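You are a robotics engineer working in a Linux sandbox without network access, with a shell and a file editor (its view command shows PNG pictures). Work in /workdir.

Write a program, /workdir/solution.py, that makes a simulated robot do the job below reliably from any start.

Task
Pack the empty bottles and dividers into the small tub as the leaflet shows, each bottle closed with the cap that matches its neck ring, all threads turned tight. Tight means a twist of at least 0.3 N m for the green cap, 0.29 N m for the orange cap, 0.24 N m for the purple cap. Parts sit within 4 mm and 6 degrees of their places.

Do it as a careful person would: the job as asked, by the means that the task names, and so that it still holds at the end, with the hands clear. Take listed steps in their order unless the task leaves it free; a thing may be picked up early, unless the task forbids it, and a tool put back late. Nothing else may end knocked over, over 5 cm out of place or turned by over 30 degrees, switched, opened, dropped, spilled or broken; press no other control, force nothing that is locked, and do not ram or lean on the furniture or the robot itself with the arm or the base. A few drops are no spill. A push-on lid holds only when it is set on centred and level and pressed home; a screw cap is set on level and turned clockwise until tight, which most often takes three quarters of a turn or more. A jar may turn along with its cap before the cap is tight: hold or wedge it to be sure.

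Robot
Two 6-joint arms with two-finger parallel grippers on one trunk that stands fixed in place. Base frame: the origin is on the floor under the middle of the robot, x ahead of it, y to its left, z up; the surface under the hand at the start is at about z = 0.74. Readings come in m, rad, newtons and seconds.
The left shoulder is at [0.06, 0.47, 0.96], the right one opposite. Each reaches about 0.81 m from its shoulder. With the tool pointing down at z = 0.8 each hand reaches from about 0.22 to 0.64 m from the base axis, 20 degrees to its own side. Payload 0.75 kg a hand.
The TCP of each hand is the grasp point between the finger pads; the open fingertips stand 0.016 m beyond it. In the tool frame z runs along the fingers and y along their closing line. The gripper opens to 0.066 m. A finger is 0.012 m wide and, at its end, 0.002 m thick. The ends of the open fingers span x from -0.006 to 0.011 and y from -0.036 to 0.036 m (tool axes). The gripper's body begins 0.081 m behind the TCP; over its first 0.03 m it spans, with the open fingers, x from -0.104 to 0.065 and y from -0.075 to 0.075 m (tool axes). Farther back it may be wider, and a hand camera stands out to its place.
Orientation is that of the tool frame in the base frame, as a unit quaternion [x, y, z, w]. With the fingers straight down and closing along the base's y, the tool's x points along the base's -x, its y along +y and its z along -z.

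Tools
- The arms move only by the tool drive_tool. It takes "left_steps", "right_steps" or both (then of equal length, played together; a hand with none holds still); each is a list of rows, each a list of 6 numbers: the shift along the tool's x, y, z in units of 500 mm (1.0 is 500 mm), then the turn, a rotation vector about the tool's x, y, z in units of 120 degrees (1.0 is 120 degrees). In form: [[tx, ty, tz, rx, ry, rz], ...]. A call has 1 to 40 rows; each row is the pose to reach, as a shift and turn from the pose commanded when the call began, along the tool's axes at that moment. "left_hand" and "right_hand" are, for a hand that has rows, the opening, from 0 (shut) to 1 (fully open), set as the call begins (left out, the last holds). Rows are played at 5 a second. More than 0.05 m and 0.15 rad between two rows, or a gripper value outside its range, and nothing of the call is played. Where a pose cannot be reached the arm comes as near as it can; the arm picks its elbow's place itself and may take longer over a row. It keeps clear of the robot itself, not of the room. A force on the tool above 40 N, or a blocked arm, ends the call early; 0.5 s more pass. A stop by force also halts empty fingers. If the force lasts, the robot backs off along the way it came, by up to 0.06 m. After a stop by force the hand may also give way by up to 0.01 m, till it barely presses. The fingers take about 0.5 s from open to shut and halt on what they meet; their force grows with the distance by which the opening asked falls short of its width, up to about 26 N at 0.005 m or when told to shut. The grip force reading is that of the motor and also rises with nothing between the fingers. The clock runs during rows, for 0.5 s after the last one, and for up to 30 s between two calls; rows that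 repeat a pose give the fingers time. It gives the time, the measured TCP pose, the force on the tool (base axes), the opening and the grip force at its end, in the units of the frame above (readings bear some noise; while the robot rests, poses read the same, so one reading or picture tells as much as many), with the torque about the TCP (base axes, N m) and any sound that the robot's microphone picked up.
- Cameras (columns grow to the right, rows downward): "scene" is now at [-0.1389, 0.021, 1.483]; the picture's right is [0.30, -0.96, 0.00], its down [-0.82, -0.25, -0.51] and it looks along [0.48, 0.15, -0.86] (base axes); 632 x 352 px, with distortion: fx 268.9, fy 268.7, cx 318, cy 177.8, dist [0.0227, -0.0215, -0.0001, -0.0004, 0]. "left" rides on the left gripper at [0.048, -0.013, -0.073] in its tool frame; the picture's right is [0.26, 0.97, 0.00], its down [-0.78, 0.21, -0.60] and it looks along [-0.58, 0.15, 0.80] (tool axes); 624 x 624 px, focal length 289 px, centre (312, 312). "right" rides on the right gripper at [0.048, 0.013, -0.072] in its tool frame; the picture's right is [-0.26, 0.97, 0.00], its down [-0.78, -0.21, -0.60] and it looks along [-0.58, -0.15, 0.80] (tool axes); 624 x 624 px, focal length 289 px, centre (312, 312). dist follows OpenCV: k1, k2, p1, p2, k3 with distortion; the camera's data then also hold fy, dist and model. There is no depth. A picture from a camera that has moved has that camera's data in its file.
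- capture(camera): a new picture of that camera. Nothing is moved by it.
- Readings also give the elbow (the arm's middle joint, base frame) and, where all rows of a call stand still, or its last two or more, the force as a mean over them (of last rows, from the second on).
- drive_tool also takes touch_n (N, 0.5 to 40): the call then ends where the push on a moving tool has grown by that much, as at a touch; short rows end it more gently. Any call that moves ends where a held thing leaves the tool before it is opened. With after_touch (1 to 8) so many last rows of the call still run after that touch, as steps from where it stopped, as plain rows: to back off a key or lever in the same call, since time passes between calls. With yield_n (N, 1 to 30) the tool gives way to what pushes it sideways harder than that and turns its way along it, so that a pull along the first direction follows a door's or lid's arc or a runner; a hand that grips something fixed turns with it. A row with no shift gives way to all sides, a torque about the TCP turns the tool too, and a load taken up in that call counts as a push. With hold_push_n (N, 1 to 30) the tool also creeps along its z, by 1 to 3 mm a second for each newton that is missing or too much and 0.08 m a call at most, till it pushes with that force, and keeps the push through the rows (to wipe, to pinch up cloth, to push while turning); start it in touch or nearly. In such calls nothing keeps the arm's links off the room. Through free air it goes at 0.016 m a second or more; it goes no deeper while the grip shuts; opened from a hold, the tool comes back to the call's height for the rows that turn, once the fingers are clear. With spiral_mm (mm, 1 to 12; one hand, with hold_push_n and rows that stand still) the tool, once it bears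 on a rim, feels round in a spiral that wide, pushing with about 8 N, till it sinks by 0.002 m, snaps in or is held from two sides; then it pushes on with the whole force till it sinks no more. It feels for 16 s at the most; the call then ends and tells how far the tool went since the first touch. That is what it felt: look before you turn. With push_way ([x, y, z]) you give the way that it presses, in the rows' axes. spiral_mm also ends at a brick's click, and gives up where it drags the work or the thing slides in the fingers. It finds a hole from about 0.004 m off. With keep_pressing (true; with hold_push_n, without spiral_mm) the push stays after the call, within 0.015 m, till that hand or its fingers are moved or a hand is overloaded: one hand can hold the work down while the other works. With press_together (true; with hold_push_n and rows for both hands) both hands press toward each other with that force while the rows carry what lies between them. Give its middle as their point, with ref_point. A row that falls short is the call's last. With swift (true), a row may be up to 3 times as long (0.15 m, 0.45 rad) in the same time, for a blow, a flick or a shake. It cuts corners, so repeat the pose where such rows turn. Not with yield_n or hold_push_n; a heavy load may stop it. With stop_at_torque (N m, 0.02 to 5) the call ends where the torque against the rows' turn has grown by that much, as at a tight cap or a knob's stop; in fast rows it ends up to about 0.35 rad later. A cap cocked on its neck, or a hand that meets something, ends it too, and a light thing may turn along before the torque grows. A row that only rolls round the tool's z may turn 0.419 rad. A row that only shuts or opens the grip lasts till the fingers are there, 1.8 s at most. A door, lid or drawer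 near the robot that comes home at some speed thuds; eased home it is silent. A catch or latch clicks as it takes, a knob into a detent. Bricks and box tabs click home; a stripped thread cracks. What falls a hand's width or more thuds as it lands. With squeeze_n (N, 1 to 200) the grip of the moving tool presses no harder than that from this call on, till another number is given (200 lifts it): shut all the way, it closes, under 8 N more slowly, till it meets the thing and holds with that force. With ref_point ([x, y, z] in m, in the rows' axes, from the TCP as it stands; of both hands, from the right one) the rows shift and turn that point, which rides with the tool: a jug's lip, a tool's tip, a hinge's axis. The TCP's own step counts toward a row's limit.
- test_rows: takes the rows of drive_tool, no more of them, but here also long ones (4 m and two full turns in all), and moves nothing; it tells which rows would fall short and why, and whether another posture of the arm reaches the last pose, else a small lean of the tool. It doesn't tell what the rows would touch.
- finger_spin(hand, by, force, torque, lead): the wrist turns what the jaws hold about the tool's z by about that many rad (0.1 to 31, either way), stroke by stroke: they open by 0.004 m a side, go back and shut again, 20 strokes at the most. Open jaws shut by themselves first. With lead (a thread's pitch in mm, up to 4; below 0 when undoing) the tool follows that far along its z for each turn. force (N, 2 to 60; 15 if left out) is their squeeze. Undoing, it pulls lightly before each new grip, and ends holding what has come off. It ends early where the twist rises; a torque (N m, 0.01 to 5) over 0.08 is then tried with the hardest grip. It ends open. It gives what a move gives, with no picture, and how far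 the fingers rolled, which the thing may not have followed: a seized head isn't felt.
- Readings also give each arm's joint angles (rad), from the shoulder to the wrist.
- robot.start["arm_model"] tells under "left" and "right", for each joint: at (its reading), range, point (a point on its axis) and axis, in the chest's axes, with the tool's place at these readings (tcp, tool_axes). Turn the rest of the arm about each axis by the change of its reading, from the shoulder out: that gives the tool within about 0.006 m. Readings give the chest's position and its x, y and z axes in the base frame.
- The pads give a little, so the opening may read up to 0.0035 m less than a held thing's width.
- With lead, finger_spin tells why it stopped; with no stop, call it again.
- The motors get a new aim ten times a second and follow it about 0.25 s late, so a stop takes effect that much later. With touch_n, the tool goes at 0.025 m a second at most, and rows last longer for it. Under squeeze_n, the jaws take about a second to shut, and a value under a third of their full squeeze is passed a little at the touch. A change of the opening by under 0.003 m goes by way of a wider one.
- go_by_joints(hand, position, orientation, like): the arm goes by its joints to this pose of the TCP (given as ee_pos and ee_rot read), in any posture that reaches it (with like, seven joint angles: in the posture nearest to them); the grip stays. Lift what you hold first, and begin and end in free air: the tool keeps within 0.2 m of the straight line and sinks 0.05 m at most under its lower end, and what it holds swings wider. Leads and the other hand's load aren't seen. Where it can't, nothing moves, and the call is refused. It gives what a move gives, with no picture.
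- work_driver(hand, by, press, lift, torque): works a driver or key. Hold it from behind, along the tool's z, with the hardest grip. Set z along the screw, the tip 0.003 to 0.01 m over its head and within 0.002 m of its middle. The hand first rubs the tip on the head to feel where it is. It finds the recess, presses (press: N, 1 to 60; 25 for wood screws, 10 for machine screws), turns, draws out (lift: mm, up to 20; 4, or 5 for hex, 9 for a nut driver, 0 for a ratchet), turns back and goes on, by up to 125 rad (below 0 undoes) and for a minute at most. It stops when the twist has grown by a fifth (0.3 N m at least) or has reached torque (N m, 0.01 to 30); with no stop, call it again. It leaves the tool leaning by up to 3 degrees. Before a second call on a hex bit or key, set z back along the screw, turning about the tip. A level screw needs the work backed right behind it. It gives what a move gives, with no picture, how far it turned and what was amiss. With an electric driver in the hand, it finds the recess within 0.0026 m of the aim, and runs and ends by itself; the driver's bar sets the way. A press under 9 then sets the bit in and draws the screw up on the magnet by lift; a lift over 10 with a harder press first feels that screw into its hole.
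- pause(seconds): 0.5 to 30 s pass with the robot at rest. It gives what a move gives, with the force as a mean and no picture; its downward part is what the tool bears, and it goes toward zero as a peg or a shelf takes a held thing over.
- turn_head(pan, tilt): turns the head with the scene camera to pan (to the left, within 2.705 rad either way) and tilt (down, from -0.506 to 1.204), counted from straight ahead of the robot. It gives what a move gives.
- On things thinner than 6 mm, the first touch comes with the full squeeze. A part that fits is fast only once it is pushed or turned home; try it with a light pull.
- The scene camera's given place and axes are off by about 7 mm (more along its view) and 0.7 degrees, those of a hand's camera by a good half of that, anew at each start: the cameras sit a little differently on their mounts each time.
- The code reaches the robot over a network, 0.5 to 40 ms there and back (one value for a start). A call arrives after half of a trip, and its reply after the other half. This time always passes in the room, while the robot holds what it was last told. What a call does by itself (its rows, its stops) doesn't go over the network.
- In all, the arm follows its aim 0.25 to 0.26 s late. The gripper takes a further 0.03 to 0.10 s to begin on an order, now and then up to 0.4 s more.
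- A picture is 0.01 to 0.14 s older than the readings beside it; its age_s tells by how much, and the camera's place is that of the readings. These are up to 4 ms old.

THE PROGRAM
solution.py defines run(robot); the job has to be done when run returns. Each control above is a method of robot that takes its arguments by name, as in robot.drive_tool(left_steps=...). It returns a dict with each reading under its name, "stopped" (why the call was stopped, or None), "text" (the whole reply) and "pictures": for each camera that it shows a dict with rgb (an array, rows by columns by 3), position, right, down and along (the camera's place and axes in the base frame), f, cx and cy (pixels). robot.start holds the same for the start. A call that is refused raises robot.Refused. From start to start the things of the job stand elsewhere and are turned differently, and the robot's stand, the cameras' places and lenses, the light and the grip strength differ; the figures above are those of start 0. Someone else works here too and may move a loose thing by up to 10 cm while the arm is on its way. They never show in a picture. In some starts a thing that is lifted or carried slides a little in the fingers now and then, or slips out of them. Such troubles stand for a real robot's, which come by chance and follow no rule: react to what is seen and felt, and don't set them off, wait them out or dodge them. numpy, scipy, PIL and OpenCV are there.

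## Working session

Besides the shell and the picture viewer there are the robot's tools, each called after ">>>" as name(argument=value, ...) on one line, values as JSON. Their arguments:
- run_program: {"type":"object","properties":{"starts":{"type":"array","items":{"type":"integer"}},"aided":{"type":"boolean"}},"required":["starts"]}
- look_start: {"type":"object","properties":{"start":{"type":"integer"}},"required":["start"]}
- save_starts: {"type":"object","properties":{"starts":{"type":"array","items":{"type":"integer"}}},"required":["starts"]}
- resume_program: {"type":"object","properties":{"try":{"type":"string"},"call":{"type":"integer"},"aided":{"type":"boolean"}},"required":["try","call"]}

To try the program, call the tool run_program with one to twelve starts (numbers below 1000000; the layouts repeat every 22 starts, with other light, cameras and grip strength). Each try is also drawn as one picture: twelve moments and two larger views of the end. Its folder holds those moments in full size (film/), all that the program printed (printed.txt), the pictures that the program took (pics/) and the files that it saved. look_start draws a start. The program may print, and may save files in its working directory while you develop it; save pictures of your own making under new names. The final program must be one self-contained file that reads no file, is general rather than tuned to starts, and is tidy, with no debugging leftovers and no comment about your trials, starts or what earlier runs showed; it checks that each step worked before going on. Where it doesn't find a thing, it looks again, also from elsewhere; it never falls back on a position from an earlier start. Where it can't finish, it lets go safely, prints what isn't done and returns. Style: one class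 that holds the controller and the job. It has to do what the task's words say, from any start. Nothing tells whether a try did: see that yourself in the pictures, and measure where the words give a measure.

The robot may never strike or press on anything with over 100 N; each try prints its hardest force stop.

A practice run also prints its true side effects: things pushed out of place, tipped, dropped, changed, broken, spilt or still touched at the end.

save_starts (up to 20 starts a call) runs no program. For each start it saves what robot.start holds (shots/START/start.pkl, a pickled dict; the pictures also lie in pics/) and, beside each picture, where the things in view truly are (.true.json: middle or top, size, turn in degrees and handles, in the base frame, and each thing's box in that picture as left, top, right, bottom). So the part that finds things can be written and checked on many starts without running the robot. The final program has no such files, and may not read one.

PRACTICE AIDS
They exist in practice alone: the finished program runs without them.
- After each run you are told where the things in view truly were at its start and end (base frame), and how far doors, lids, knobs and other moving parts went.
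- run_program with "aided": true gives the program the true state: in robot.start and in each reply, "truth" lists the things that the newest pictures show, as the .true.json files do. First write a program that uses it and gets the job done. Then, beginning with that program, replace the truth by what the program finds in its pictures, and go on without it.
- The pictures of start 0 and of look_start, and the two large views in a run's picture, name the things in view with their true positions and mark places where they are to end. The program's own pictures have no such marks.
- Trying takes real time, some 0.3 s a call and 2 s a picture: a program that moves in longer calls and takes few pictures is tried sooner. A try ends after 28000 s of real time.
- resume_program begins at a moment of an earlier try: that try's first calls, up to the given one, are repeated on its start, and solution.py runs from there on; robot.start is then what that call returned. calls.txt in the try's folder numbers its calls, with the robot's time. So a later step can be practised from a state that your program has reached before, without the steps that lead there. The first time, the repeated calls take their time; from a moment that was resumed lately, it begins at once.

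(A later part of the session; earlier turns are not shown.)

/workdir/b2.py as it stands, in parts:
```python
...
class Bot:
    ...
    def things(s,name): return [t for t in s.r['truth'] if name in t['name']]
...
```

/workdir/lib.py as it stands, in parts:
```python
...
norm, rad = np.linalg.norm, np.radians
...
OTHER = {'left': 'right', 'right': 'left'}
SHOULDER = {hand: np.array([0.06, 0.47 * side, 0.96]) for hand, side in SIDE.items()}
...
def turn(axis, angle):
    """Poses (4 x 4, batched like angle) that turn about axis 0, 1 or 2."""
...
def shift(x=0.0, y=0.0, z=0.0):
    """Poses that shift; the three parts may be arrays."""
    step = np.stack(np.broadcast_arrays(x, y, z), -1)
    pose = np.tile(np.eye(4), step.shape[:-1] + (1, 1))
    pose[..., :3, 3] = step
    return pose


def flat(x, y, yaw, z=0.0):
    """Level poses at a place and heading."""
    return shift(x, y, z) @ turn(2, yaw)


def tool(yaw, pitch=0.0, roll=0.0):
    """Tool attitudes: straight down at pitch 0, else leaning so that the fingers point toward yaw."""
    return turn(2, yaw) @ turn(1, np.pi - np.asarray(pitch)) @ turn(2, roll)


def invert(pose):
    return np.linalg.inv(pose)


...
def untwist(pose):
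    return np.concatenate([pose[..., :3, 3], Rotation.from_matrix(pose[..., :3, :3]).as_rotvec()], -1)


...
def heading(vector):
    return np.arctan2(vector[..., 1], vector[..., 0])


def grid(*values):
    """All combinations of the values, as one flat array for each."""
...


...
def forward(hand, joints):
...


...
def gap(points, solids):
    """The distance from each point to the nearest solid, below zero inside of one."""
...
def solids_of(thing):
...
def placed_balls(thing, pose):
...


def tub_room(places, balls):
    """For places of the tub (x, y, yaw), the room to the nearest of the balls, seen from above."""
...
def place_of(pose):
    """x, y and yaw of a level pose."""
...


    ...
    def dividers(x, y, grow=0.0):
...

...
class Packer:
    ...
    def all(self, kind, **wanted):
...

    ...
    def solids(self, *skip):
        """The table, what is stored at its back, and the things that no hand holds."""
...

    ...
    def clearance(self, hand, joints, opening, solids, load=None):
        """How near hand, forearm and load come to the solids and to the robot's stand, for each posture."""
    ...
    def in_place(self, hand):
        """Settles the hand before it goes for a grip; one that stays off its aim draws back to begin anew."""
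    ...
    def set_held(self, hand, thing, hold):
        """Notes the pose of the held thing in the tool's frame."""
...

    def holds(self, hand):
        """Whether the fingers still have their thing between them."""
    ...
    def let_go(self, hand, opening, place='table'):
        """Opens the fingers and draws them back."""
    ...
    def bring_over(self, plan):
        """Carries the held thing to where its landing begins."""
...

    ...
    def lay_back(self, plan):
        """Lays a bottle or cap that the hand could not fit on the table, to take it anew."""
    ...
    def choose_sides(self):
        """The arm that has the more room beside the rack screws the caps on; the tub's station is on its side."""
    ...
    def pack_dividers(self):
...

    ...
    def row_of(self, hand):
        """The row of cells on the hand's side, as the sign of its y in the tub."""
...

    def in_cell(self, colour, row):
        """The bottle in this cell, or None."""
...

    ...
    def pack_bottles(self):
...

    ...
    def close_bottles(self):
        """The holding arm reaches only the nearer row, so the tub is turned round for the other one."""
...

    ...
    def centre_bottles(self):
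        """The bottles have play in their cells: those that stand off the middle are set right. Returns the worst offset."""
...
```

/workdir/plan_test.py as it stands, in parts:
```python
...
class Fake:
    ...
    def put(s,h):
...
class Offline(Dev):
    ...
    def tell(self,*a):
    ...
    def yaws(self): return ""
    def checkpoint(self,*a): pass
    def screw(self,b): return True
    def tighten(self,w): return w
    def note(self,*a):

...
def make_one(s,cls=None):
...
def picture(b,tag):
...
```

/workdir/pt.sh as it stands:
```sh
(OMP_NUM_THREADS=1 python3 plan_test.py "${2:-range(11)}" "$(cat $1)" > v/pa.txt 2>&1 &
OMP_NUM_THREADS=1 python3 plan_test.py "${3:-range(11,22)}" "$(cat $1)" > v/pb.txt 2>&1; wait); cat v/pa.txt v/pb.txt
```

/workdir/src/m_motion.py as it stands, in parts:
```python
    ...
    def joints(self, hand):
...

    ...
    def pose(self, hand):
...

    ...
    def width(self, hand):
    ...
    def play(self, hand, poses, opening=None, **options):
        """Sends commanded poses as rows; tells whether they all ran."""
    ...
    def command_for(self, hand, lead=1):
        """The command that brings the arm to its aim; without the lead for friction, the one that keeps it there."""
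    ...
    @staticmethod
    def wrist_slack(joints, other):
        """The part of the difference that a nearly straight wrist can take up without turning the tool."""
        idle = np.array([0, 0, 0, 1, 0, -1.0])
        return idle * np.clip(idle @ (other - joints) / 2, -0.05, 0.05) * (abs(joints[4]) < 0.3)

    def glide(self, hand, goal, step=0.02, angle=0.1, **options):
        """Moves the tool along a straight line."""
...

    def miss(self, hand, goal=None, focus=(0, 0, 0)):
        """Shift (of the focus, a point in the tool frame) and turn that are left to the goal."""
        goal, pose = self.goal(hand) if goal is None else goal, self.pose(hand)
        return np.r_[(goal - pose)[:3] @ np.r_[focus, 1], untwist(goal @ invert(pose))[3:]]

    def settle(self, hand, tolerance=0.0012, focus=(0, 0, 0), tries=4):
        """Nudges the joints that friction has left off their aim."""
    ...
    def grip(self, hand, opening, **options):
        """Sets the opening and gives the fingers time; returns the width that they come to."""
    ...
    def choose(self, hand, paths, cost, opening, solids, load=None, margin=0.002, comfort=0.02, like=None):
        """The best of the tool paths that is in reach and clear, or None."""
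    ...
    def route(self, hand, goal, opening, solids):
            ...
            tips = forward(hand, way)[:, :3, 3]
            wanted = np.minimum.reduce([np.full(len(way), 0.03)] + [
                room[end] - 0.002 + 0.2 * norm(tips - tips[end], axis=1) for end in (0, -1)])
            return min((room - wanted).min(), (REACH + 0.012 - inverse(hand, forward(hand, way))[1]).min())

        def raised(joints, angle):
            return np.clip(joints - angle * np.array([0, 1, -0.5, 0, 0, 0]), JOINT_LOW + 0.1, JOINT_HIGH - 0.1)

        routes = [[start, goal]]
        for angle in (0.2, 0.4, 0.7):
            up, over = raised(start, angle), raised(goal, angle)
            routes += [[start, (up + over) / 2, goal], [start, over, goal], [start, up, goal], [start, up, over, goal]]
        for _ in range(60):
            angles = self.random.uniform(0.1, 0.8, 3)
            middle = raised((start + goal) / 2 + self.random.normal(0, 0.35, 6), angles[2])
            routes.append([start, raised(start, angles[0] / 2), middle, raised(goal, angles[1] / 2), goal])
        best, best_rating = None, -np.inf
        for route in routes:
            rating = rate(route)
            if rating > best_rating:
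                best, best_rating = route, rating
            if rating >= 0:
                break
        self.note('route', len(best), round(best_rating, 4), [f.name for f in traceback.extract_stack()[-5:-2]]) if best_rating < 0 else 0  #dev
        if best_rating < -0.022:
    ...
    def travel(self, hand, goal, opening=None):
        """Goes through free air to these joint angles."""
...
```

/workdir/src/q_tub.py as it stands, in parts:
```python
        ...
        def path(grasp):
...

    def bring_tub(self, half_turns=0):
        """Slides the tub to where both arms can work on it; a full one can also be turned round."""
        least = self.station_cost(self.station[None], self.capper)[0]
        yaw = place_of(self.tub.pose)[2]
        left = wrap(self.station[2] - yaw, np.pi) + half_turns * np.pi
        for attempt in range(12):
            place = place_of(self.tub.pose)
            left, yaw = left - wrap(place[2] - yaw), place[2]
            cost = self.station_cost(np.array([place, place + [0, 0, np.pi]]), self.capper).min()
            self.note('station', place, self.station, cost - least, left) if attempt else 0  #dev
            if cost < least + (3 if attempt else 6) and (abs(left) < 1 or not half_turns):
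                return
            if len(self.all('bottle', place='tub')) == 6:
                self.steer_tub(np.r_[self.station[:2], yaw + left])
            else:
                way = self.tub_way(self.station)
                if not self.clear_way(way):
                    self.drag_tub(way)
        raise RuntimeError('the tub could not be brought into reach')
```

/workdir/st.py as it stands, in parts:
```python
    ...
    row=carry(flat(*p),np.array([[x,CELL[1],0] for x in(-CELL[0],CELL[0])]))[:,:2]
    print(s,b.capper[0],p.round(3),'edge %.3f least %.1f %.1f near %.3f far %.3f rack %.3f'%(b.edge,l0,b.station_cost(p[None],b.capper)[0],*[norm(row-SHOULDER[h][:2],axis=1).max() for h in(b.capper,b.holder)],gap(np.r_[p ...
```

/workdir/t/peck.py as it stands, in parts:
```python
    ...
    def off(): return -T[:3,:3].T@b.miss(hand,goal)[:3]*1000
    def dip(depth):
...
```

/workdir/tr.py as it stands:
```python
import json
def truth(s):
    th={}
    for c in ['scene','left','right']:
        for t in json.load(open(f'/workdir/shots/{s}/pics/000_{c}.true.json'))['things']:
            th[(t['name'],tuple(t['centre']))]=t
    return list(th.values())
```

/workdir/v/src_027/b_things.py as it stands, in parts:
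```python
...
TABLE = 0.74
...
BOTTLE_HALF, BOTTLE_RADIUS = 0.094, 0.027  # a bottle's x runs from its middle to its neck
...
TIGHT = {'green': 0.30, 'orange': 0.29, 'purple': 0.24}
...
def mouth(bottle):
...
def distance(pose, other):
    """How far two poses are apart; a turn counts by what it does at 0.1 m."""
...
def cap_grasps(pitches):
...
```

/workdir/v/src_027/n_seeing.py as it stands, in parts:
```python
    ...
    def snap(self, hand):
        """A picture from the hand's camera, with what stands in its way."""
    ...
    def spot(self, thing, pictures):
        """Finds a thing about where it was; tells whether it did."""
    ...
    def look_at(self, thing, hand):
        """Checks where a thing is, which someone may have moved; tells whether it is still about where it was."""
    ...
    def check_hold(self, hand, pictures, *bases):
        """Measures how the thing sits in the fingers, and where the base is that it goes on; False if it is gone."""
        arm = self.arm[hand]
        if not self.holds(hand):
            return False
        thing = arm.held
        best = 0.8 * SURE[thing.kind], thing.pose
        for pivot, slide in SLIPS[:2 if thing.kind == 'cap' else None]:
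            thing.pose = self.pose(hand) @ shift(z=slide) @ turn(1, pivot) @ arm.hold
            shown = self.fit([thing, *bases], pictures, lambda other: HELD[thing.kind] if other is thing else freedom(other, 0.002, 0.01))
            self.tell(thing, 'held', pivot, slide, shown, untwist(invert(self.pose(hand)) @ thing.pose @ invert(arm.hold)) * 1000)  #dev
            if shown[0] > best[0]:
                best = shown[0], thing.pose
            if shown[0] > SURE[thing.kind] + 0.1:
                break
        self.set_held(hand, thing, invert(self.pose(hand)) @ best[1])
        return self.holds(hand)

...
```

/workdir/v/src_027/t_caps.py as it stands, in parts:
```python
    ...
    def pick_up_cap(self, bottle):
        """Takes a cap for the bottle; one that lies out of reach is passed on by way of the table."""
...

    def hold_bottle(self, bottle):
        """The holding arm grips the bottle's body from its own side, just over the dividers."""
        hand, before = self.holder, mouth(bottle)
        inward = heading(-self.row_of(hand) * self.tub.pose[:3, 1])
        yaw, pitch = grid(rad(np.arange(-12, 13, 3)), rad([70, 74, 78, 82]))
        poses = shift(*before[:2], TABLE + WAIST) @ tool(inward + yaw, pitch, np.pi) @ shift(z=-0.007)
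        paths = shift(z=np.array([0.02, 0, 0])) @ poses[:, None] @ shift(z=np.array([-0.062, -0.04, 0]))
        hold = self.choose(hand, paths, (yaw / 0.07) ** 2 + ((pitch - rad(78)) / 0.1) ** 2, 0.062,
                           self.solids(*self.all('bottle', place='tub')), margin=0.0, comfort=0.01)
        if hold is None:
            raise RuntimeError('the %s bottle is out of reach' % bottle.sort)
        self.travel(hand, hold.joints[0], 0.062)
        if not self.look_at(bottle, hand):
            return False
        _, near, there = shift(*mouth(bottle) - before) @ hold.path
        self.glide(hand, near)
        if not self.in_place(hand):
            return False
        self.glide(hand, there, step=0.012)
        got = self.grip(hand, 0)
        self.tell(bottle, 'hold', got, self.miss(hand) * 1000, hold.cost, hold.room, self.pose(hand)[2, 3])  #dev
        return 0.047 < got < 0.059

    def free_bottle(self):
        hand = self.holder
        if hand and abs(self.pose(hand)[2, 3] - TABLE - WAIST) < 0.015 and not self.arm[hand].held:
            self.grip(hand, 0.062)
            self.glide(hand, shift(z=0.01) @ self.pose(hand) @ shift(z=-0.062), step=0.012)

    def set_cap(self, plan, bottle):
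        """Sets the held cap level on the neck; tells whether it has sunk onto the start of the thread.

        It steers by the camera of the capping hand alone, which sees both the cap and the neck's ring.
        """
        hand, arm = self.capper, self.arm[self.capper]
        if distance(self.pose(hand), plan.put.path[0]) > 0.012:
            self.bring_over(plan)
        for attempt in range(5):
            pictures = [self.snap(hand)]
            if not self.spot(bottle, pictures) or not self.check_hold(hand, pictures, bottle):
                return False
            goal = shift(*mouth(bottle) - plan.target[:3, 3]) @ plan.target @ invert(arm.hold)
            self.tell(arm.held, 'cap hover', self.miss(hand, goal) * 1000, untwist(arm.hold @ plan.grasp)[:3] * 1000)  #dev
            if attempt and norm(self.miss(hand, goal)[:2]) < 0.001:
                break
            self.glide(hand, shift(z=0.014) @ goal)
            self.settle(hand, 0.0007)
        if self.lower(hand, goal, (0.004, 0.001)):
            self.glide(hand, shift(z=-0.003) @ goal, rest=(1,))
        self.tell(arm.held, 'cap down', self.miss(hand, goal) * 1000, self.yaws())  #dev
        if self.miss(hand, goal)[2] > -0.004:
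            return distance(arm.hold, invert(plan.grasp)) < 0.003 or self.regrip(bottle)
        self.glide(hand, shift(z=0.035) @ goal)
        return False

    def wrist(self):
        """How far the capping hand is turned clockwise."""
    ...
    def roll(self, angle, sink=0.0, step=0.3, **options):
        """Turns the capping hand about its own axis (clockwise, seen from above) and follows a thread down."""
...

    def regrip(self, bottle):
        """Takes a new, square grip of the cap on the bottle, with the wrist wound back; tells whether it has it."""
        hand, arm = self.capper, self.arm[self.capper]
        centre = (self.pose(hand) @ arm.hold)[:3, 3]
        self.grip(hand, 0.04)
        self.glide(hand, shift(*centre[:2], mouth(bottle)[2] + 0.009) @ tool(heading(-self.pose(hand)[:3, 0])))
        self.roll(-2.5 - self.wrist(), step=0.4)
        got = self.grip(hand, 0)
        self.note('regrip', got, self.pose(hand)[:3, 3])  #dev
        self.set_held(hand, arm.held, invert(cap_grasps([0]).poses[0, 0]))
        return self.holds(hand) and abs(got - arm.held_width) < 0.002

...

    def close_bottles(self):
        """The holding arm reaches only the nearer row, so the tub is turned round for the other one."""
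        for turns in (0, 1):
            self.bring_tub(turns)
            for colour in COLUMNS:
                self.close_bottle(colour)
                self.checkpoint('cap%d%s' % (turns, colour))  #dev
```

```bash
cd /workdir && python3 - <<'E'
def sub(p,a,b):
    s=open(p).read(); assert s.count(a)==1,(p,a,s.count(a)); open(p,'w').write(s.replace(a,b))
sub('src/m_motion.py','''    def miss(self, hand, goal=None''','''    def dip(self, hand, depth):
        """Lowers the tool by the shoulder alone: the other joints stay put, so their friction can't drag it aside."""
        arm, start, poses = self.arm[hand], self.joints(hand)[1], []
        angle = depth / norm((self.pose(hand)[:3, 3] - SHOULDER[hand])[:2])
        arm.way, arm.extra = np.eye(6)[1], np.zeros(6)
        for part, lead in ((0, 1), (1 / 3, 1), (2 / 3, 1), (1, 1), (1, 1), (1, 0)):
            arm.aim = np.where(arm.way, start + part * angle, arm.aim)
            poses.append(self.command_for(hand, lead))
        self.play(hand, poses)

    def miss(self, hand, goal=None''')
sub('src/n_seeing.py',"SLIPS[:2 if thing.kind == 'cap' else None]","SLIPS[:1 if thing.kind == 'cap' else None]")
sub('src/b_things.py',"WAIST = ","""FEEL = 0.001 * np.array([  # where, round the place that is seen, a cap feels for the neck
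    [0, 0], [0.9, 0], [-0.5, 0.8], [-0.5, -0.8], [0.9, 1.4], [0.9, -1.4], [-1.6, 0], [2, 0]])
WAIST = """)
sub('src/q_tub.py','''    def bring_tub(self, half_turns=0):''','''    def bring_tub(self, half_turns=0, slack=6):''')
sub('src/q_tub.py','''(3 if attempt else 6)''','''(3 if attempt else slack)''')
p='src/t_caps.py'; s=open(p).read()
a=s.index('    def hold_bottle'); b=s.index('    def free_bottle')
s=s[:a]+'''    def plan_hold(self, bottle):
        """The holding arm comes from its own side, just over the dividers."""
        inward = heading(-self.row_of(self.holder) * self.tub.pose[:3, 1])
        yaw, pitch = grid(rad(np.arange(-12, 13, 3)), rad([70, 74, 78, 82]))
        poses = shift(*mouth(bottle)[:2], TABLE + WAIST) @ tool(inward + yaw, pitch, np.pi) @ shift(z=-0.007)
        paths = shift(z=np.array([0.02, 0, 0])) @ poses[:, None] @ shift(z=np.array([-0.062, -0.04, 0]))
        return self.choose(self.holder, paths, (yaw / 0.07) ** 2 + ((pitch - rad(78)) / 0.1) ** 2, 0.062,
                           self.solids(*self.all('bottle', place='tub')), margin=0.0, comfort=0.01)

    def hold_bottle(self, bottle):
        """The holding arm grips the bottle's body and keeps it down on the tub's floor; tells whether it has it."""
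        hand, before, hold = self.holder, mouth(bottle), self.plan_hold(bottle)
        if hold is None:
            return False
        self.travel(hand, hold.joints[0], 0.062)
        if not self.look_at(bottle, hand):
            return False
        _, near, there = shift(*mouth(bottle) - before) @ hold.path
        self.glide(hand, near)
        if not self.in_place(hand):
            return False
        self.glide(hand, there, step=0.012)
        got = self.grip(hand, 0)
        self.tell(bottle, 'hold', got, self.miss(hand) * 1000, hold.cost, hold.room, self.pose(hand)[2, 3])  #dev
        if not 0.047 < got < 0.059:
            return False
        self.dip(hand, 0.003)
        return True

'''+s[b:]
a=s.index('    def set_cap'); b=s.index('    def wrist')
s=s[:a]+'''    def aim_cap(self, plan, bottle, aside):
        """Brings the held cap just over the neck; returns the tool's pose for setting it on, None if one of them is gone.

        It steers by the camera of the capping hand alone, which sees both the cap and the neck's ring.
        """
        hand, arm = self.capper, self.arm[self.capper]
        for attempt in range(5):
            pictures = [self.snap(hand)]
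            if not self.spot(bottle, pictures) or not self.check_hold(hand, pictures, bottle):
                return None
            goal = shift(*mouth(bottle) - plan.target[:3, 3]) @ plan.target @ invert(arm.hold) @ shift(*aside)
            miss = self.miss(hand, goal)
            self.tell(arm.held, 'cap hover', miss * 1000, untwist(arm.hold @ plan.grasp)[:3] * 1000)  #dev
            if norm(miss[:2]) < 0.0006 and miss[2] > -0.016:
                break
            self.glide(hand, shift(z=0.012) @ goal)
            self.settle(hand, 0.0005)
        return goal

    def set_cap(self, plan, bottle):
        """Sets the held cap level on the neck; tells whether it has sunk onto the start of the thread."""
        hand, arm = self.capper, self.arm[self.capper]
        if distance(self.pose(hand), plan.put.path[0]) > 0.012:
            self.bring_over(plan)
        for aside in FEEL:
            goal = self.aim_cap(plan, bottle, aside)
            if goal is None:
                break
            self.dip(hand, -self.miss(hand, goal)[2] - 0.002)
            self.note('lower', 0.002, self.miss(hand, goal) * 1000)  #dev
            if self.miss(hand, goal)[2] > -0.005:
                self.glide(hand, shift(z=-0.003) @ goal, rest=(1,))
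            self.tell(arm.held, 'cap down', self.miss(hand, goal) * 1000, self.yaws())  #dev
            if self.miss(hand, goal)[2] > -0.0035:
                return distance(arm.hold, invert(plan.grasp)) < 0.003 or self.regrip(bottle)
            self.glide(hand, shift(z=0.012) @ goal)
        self.glide(hand, shift(z=0.025) @ self.pose(hand))
        return False

'''+s[b:]
a=s.index('    def regrip'); b=s.index('    def close_bottles')
s=s[:a]+'''    def regrip(self, bottle, wound=-2.5):
        """Takes a new, square grip of the cap on the bottle, with the wrist wound like this; tells whether it has it."""
        hand, arm = self.capper, self.arm[self.capper]
        centre = (self.pose(hand) @ arm.hold)[:3, 3]
        self.grip(hand, 0.04)
        self.glide(hand, shift(*centre[:2], mouth(bottle)[2] + 0.009) @ tool(heading(-self.pose(hand)[:3, 0])))
        self.roll(wound - self.wrist(), step=0.4)
        got = self.grip(hand, 0)
        self.note('regrip', got, self.pose(hand)[:3, 3])  #dev
        self.set_held(hand, arm.held, invert(cap_grasps([0]).poses[0, 0]))
        return self.holds(hand) and abs(got - arm.held_width) < 0.002

    def tighten(self, wanted):
        """Turns on in small steps; returns the greatest twist, less the wrist's own friction."""
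        hand, most = self.capper, 0.0
        for _ in range(20):
            self.roll(rad(1.5))
            first = self.state[hand + '_ft_torque'][2]
            self.play(hand, [self.arm[hand].command] * 2)
            most = max(most, (first + self.state[hand + '_ft_torque'][2]) / 2 - 0.05)
            self.note('tighten', first, self.state[hand + '_ft_torque'][2], self.state[self.holder + '_ft_torque'][2], self.width(self.holder), self.yaws())  #dev
            if most > wanted or self.wrist() > 2.9:
                break
        return most

    def screw(self, cap, bottle):
        """Turns the cap stroke by stroke until it is tight; one that jams early or never takes is taken off again."""
        turned = 0.0
        for stroke in range(5):
            if stroke and not self.regrip(bottle):
                break
            start = self.wrist()
            free = self.roll(2.7 - start, 0.002, 0.1 if stroke else 0.25, stop_at_torque=0.14)
            turned += self.wrist() - start
            self.tell(cap, 'stroke', np.degrees(turned), free, self.pose(self.capper)[:3, 3], self.yaws())  #dev
            if turned > rad(850) or not free and turned < rad(200):
                break
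            if not free:
                cap.twist = max(cap.twist, self.tighten(TIGHT[cap.sort] + 0.1))
            if cap.twist > TIGHT[cap.sort] + 0.04:
                break
        if cap.twist < TIGHT[cap.sort] / 2:
            self.unscrew(bottle, min(turned, rad(450)))
            return False
        self.let_go(self.capper, 0.042, 'tub')
        cap.seat = shift(*bottle.seat[:3, 3] + (BOTTLE_HALF - 0.004) * Z)
        cap.place, cap.pose = 'tub', self.tub.pose @ cap.seat
        self.tell(cap, 'closed', cap.twist)  #dev
        return True

    def unscrew(self, bottle, angle):
        """Turns the held cap back by that much and lifts it off."""
        for stroke in range(3):
            if stroke and self.holds(self.capper):
                self.regrip(bottle, 2.5)
            part = min(angle + 0.2, self.wrist() + 2.7)
            self.roll(-part, -0.0004 * part, 0.2)
            angle -= part
            if angle < 0:
                break
        self.glide(self.capper, shift(z=0.04) @ self.pose(self.capper), step=0.008)

    def close_bottle(self, colour):
        """Screws a cap onto the bottle in the holding arm's row, while that arm keeps the bottle from turning."""
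        for attempt in range(6):
            self.bring_tub(slack=6 - 2 * attempt)
            bottle = self.in_cell(colour, self.row_of(self.holder))
            plan = self.plan_hold(bottle) and self.pick_up_cap(bottle)
            if plan is None:
                continue
            closed = self.hold_bottle(bottle) and self.set_cap(plan, bottle) and self.screw(plan.thing, bottle)
            self.free_bottle()
            if closed:
                return
            self.lay_back(plan)
        raise RuntimeError('a bottle could not be closed with its %s cap' % colour)

'''+s[b:]
open(p,'w').write(s)
sub('plan_test.py','    def screw(self,b): return True\n','    def roll(self,*a,**k):\n        self.fakewrist=getattr(self,"fakewrist",0)+(4 if k.get("stop_at_torque") else 0); return False\n    def wrist(self): return getattr(self,"fakewrist",0)\n')
E
python3 build.py dev t/full.py; time bash pt.sh t/p6.py | cut -c1-200
```

```text
  asides 11 drags 1 ["5 -0.003 ['pick_up_bottle', 'take', 'take']"] holds 3.9
0 right [ 0.38   -0.175   0.4538] calls 505 t 1084 cpu 13 
  asides 11 drags 2 [] holds 2.4
1 right [ 0.42   -0.2     0.4538] calls 521 t 1114 cpu 14 
  asides 10 drags 1 [] holds 3.8
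2 right [ 0.385  -0.175   0.4538] calls 473 t 1039 cpu 12 
  asides 10 drags 1 ["5 -0.009 ['pick_up_bottle', 'take', 'take']"] holds 3.4
3 left [0.39   0.175  2.6878] calls 470 t 1022 cpu 10 
  asides 10 drags 1 [] holds 3.9
4 left [0.38   0.175  2.6878] calls 478 t 1044 cpu 9 
  asides 11 drags 1 ["3 -0.0 ['close_bottle', 'hold_bottle', 'hold_bottle']", "3 -0.0 ['close_bottle', 'hold_bottle', 'hold_bottle']", "3 -0.001 ['put_aside', 'take', 'take']"] holds 3.0
5 right [ 0.41   -0.195   0.5061] calls 515 t 1116 cpu 11 
  asides 11 drags 2 ["2 -0.001 ['pick_up_bottle', 'take', 'take']"] holds 3.9
6 left [0.38   0.175  2.6878] calls 503 t 1084 cpu 9 
  asides 9 drags 1 ["2 -0.004 ['pick_up_cap', 'take', 'take']"] holds 3.9
7 left [0.38   0.18   2.6878] calls 463 t 1001 cpu 7 
  asides 10 drags 1 [] holds 3.8
8 left [0.385  0.175  2.6878] calls 478 t 1025 cpu 8 
['<module>', 'pack_bottles', 'pack', '<lambda>', 'pick_up_bottle', 'take', 'take', 'travel', 'route'] ['aside bottle green [ 0.521 -0.353  0.   ] [ 0.643 -0.475  2.443] 4.639', 'aside bottle purple [0
  asides 6 drags 1 ["5 -0.028 ['pick_up_bottle', 'take', 'take']"] holds 0
9 right [ 0.38   -0.175   0.4538] calls 234 t 503 cpu 8 there is no clear way for the right arm
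  asides 9 drags 1 [] holds 3.9
10 right [ 0.38   -0.175   0.4538] calls 467 t 1014 cpu 9 
  asides 10 drags 1 ["2 -0.0 ['pick_up_bottle', 'take', 'take']"] holds 4.5
11 right [ 0.38   -0.195   0.4014] calls 479 t 1041 cpu 13 
  asides 11 drags 1 ["2 -0.002 ['pick_up_cap', 'take', 'take']"] holds 3.8
12 right [ 0.38   -0.175   0.4538] calls 498 t 1068 cpu 14 
  asides 9 drags 1 ["5 -0.0 ['put_aside', 'take', 'take']"] holds 3.9
13 left [0.38   0.175  2.6878] calls 471 t 1003 cpu 9 
  asides 9 drags 1 [] holds 3.7
14 left [0.41   0.18   2.6354] calls 472 t 1029 cpu 8 
  asides 9 drags 1 [] holds 3.9
15 left [0.38   0.175  2.6878] calls 465 t 1003 cpu 9 
  asides 11 drags 1 [] holds 3.9
16 right [ 0.38   -0.175   0.4538] calls 506 t 1088 cpu 9 
  asides 9 drags 1 ["5 -0.002 ['pick_up_bottle', 'take', 'take']"] holds 3.8
17 right [ 0.385  -0.175   0.4538] calls 488 t 1070 cpu 10 
  asides 11 drags 2 [] holds 3.4
18 right [ 0.405  -0.18    0.5061] calls 522 t 1134 cpu 13 
  asides 10 drags 1 [] holds 3.9
19 left [0.38   0.175  2.6878] calls 476 t 1040 cpu 9 
  asides 10 drags 1 [] holds 3.1
20 right [ 0.395  -0.175   0.5061] calls 505 t 1093 cpu 9 
  asides 8 drags 1 ["5 -0.005 ['pick_up_bottle', 'take', 'take']"] holds 6.8
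21 left [0.37   0.185  2.7402] calls 465 t 1009 cpu 8 
real	1m51.780s
user	3m40.791s
sys	0m0.524s
```

```bash
cd /workdir && cat > t/p7.py <<'E'
b.choose_sides()
b.things.sort(key=lambda t:-t.pose[0,3] if t.kind=='divider' else -9)
orig=b.route
def route(hand,goal,opening,solids):
    n=len(b.log)
    try: return orig(hand,goal,opening,solids)
    finally:
        if len(b.log)>n:
            st=b.joints(hand); print(b.log[-1],hand,'start',st.round(2),forward(hand,st)[:3,3],'goal',goal.round(2),forward(hand,goal)[:3,3],'room',b.clearance(hand,np.array([st,goal]),opening,solids),'other',b.pose(OTHER[hand])[:3,3])
b.route=route
b.pack_dividers(); b.pack_bottles()
E
python3 plan_test.py "[9,3,0,21]" "$(cat t/p7.py)"
```

```text
route 5 -0.028 ['take', 'take', 'travel'] right start [ 1.88 -0.14  2.52 -1.42  1.48 -0.77] [ 0.1826 -0.206   1.0142] goal [-0.42 -0.08  2.66  0.67  0.39 -1.37] [ 0.3029 -0.5264  0.8234] room [0.0602 0.0272] other [0.27 0.5  1.04]
9 right [ 0.38   -0.175   0.4538] calls 234 t 503 cpu 8 there is no clear way for the right arm
route 5 -0.009 ['take', 'take', 'travel'] left start [ 1.84 -0.15  2.53 -1.45  1.45 -0.77] [0.1925 0.2063 1.014 ] goal [-0.43 -0.09  2.67  0.68  0.39 -1.38] [0.2999 0.5264 0.8234] room [0.0576 0.0248] other [ 0.27 -0.5   1.04]
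3 left [0.39   0.175  2.6878] calls 264 t 572 cpu 7 
route 5 -0.003 ['take', 'take', 'travel'] right start [ 1.88 -0.14  2.52 -1.42  1.48 -0.76] [ 0.1825 -0.2065  1.0133] goal [ 0.81 -0.02  2.57 -0.66  0.54  1.73] [ 0.2749 -0.3336  0.8234] room [0.0596 0.0236] other [0.27 0.5  1.04]
0 right [ 0.38   -0.175   0.4538] calls 298 t 625 cpu 7 
route 5 -0.005 ['take', 'take', 'travel'] left start [ 1.49 -0.    2.02 -0.76  1.18  1.82] [0.2136 0.1425 0.9767] goal [ 0.49  0.21  2.23 -0.45  0.45  0.96] [0.4049 0.3277 0.8244] room [0.0665 0.0197] other [ 0.27 -0.5   1.04]
21 left [0.37   0.185  2.7402] calls 260 t 549 cpu 6 
```

```bash
cd /workdir && python3 - <<'E'
def sub(p,a,b):
    s=open(p).read(); assert s.count(a)==1,(p,a,s.count(a)); open(p,'w').write(s.replace(a,b))
sub('src/m_motion.py','''        routes = [[start, goal]]
        for angle in (0.2, 0.4, 0.7):
            up, over = raised(start, angle), raised(goal, angle)
            routes += [[start, (up + over) / 2, goal], [start, over, goal], [start, up, goal], [start, up, over, goal]]
        for _ in range(60):
            angles = self.random.uniform(0.1, 0.8, 3)
            middle = raised((start + goal) / 2 + self.random.normal(0, 0.35, 6), angles[2])
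            routes.append([start, raised(start, angles[0] / 2), middle, raised(goal, angles[1] / 2), goal])
''','''        def opened(joints, part):
            return joints + part * (OPEN_POSTURE - joints) * [0, 1, 1, 1, 1, 0]

        routes = [[start, goal]]
        for change, amount in itertools.product((raised, opened), (0.2, 0.4, 0.7)):
            up, over = change(start, amount), change(goal, amount)
            routes += [[start, (up + over) / 2, goal], [start, over, goal], [start, up, goal], [start, up, over, goal]]
        for change in (raised, opened) * 50:
            amounts = self.random.uniform(0.1, 0.8, 3)
            middle = change((start + goal) / 2, amounts[2]) + self.random.normal(0, 0.35, 6)
            routes.append([start, change(start, amounts[0] / 2), raised(middle, 0), change(goal, amounts[1] / 2), goal])
''')
sub('src/a_geometry.py',"REACH = ","OPEN_POSTURE = np.array([0, -0.15, 1.6, 0, 1.1, 0])  # high over the table and well away from the shoulder\nREACH = ")
E
python3 build.py dev t/full.py; time bash pt.sh t/p6.py | cut -c1-200 | grep -v ' \[\] holds'
```

```text
0 right [ 0.38   -0.175   0.4538] calls 506 t 1086 cpu 15 
1 right [ 0.42   -0.2     0.4538] calls 522 t 1115 cpu 11 
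2 right [ 0.385  -0.175   0.4538] calls 473 t 1039 cpu 12 
3 left [0.39   0.175  2.6878] calls 470 t 1022 cpu 12 
4 left [0.38   0.175  2.6878] calls 478 t 1044 cpu 11 
  asides 11 drags 1 ["3 -0.0 ['close_bottle', 'hold_bottle', 'hold_bottle']", "3 -0.0 ['close_bottle', 'hold_bottle', 'hold_bottle']", "3 -0.001 ['put_aside', 'take', 'take']"] holds 3.0
5 right [ 0.41   -0.195   0.5061] calls 516 t 1116 cpu 19 
6 left [0.38   0.175  2.6878] calls 504 t 1085 cpu 13 
7 left [0.38   0.18   2.6878] calls 464 t 1003 cpu 11 
8 left [0.385  0.175  2.6878] calls 478 t 1025 cpu 11 
9 right [ 0.38   -0.175   0.4538] calls 463 t 1006 cpu 10 
10 right [ 0.38   -0.175   0.4538] calls 467 t 1014 cpu 8 
11 right [ 0.38   -0.195   0.4014] calls 480 t 1042 cpu 12 
12 right [ 0.38   -0.175   0.4538] calls 499 t 1070 cpu 10 
  asides 9 drags 1 ["5 -0.001 ['put_aside', 'take', 'take']"] holds 3.9
13 left [0.38   0.175  2.6878] calls 469 t 1000 cpu 11 
14 left [0.41   0.18   2.6354] calls 472 t 1029 cpu 8 
15 left [0.38   0.175  2.6878] calls 465 t 1003 cpu 8 
16 right [ 0.38   -0.175   0.4538] calls 506 t 1088 cpu 9 
  asides 9 drags 1 ["5 -0.003 ['pick_up_bottle', 'take', 'take']"] holds 3.8
17 right [ 0.385  -0.175   0.4538] calls 488 t 1070 cpu 11 
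18 right [ 0.405  -0.18    0.5061] calls 522 t 1134 cpu 13 
19 left [0.38   0.175  2.6878] calls 476 t 1040 cpu 11 
20 right [ 0.395  -0.175   0.5061] calls 505 t 1093 cpu 15 
21 left [0.37   0.185  2.7402] calls 464 t 1004 cpu 9 
real	2m12.312s
user	4m7.668s
sys	0m0.542s
```

```bash
cd /workdir && cat > rnd.py <<'E'
# offline plan test on shuffled layouts, with one thing moved after the survey
from plan_test import *
def free(b,t,room):
    pts=placed_balls(t,t.pose) if t.kind!='tub' else None
    for o in b.things:
        if o is t or {o.kind,t.kind}<={'rack','divider'}: continue
        if t.kind=='tub': d=tub_room(place_of(t.pose)[None],placed_balls(o,o.pose))[0]
        elif o.kind=='tub': d=tub_room(place_of(o.pose)[None],pts)[0]
        else: d=(gap(pts[:,:3],solids_of(o))-pts[:,3]).min()
        if d<room: return False
    x=pts[:,0] if pts is not None else t.pose[0,3]+np.array([-.1,.1])
    return x.min()>b.edge+0.012 and x.max()<b.back-0.0
def shake(b,t,g,d,a,room,exact=False):
    old=t.pose
    for _ in range(40):
        v=g.normal(size=2); v*=d/norm(v)*(g.uniform(.5,1) if exact else g.uniform()**.5); p=place_of(old)
        t.pose=flat(*(p+[*v,g.uniform(-a,a)]),old[2,3])
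        if free(b,t,room): return
    t.pose=old
for seed in eval(sys.argv[1]):
    g=np.random.default_rng(seed); s=seed%22; b=make_one(s); err=''
    M=shift(np.clip(b.edge+g.uniform(-.03,.03),.208,.315)-b.edge,g.uniform(-.02,.02)); b.edge+=M[0,3]; b.back+=M[0,3]
    for t in b.things: t.pose=M@t.pose
    r=b.rack.pose; N=shift(*g.uniform(-.012,.012,2))@r@turn(2,g.uniform(-.2,.2))@invert(r)
    for t in b.all('divider')+[b.rack]: t.pose=N@t.pose
    shake(b,b.tub,g,.04,3.1,.02)
    for t in b.all('bottle'): shake(b,t,g,.025,.15,.02)
    for t in b.all('cap'): shake(b,t,g,.04,0,.03)
    b.choose_sides(); b.things.sort(key=lambda t:-t.pose[0,3] if t.kind=='divider' else -9)
    if seed%2: shake(b,g.choice([b.tub]*6+b.all('bottle')+b.all('cap')),g,.1,.4,.015,True)
    picture0=picture(b,str(seed))
    try: b.pack_dividers(); b.pack_bottles(); b.close_bottles(); b.centre_bottles()
    except Exception as e:
        err=repr(e)+' '+' '.join(f.name for f in traceback.extract_tb(sys.exc_info()[2])); cv2.imwrite(f'v/r{seed}.png',np.hstack([picture0,picture(b,'end')]))
    print(seed,b.capper[0],'edge %.3f'%b.edge,b.calls,min([float(l.split()[2]) for l in b.log if l.startswith('route')],default=0),max([float(l.split()[1]) for l in b.log if l.startswith('hold')],default=0),err,flush=True)
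E
OMP_NUM_THREADS=1 timeout 100 python3 rnd.py 'range(3)'; (OMP_NUM_THREADS=1 nohup nice -n 19 python3 rnd.py 'range(3,220)' > v/rnd.txt 2>&1 &)
```

```text
0 r edge 0.253 499 0 3.9 
1 r edge 0.315 519 -0.001 3.7 
2 r edge 0.246 483 -0.001 3.9 
```

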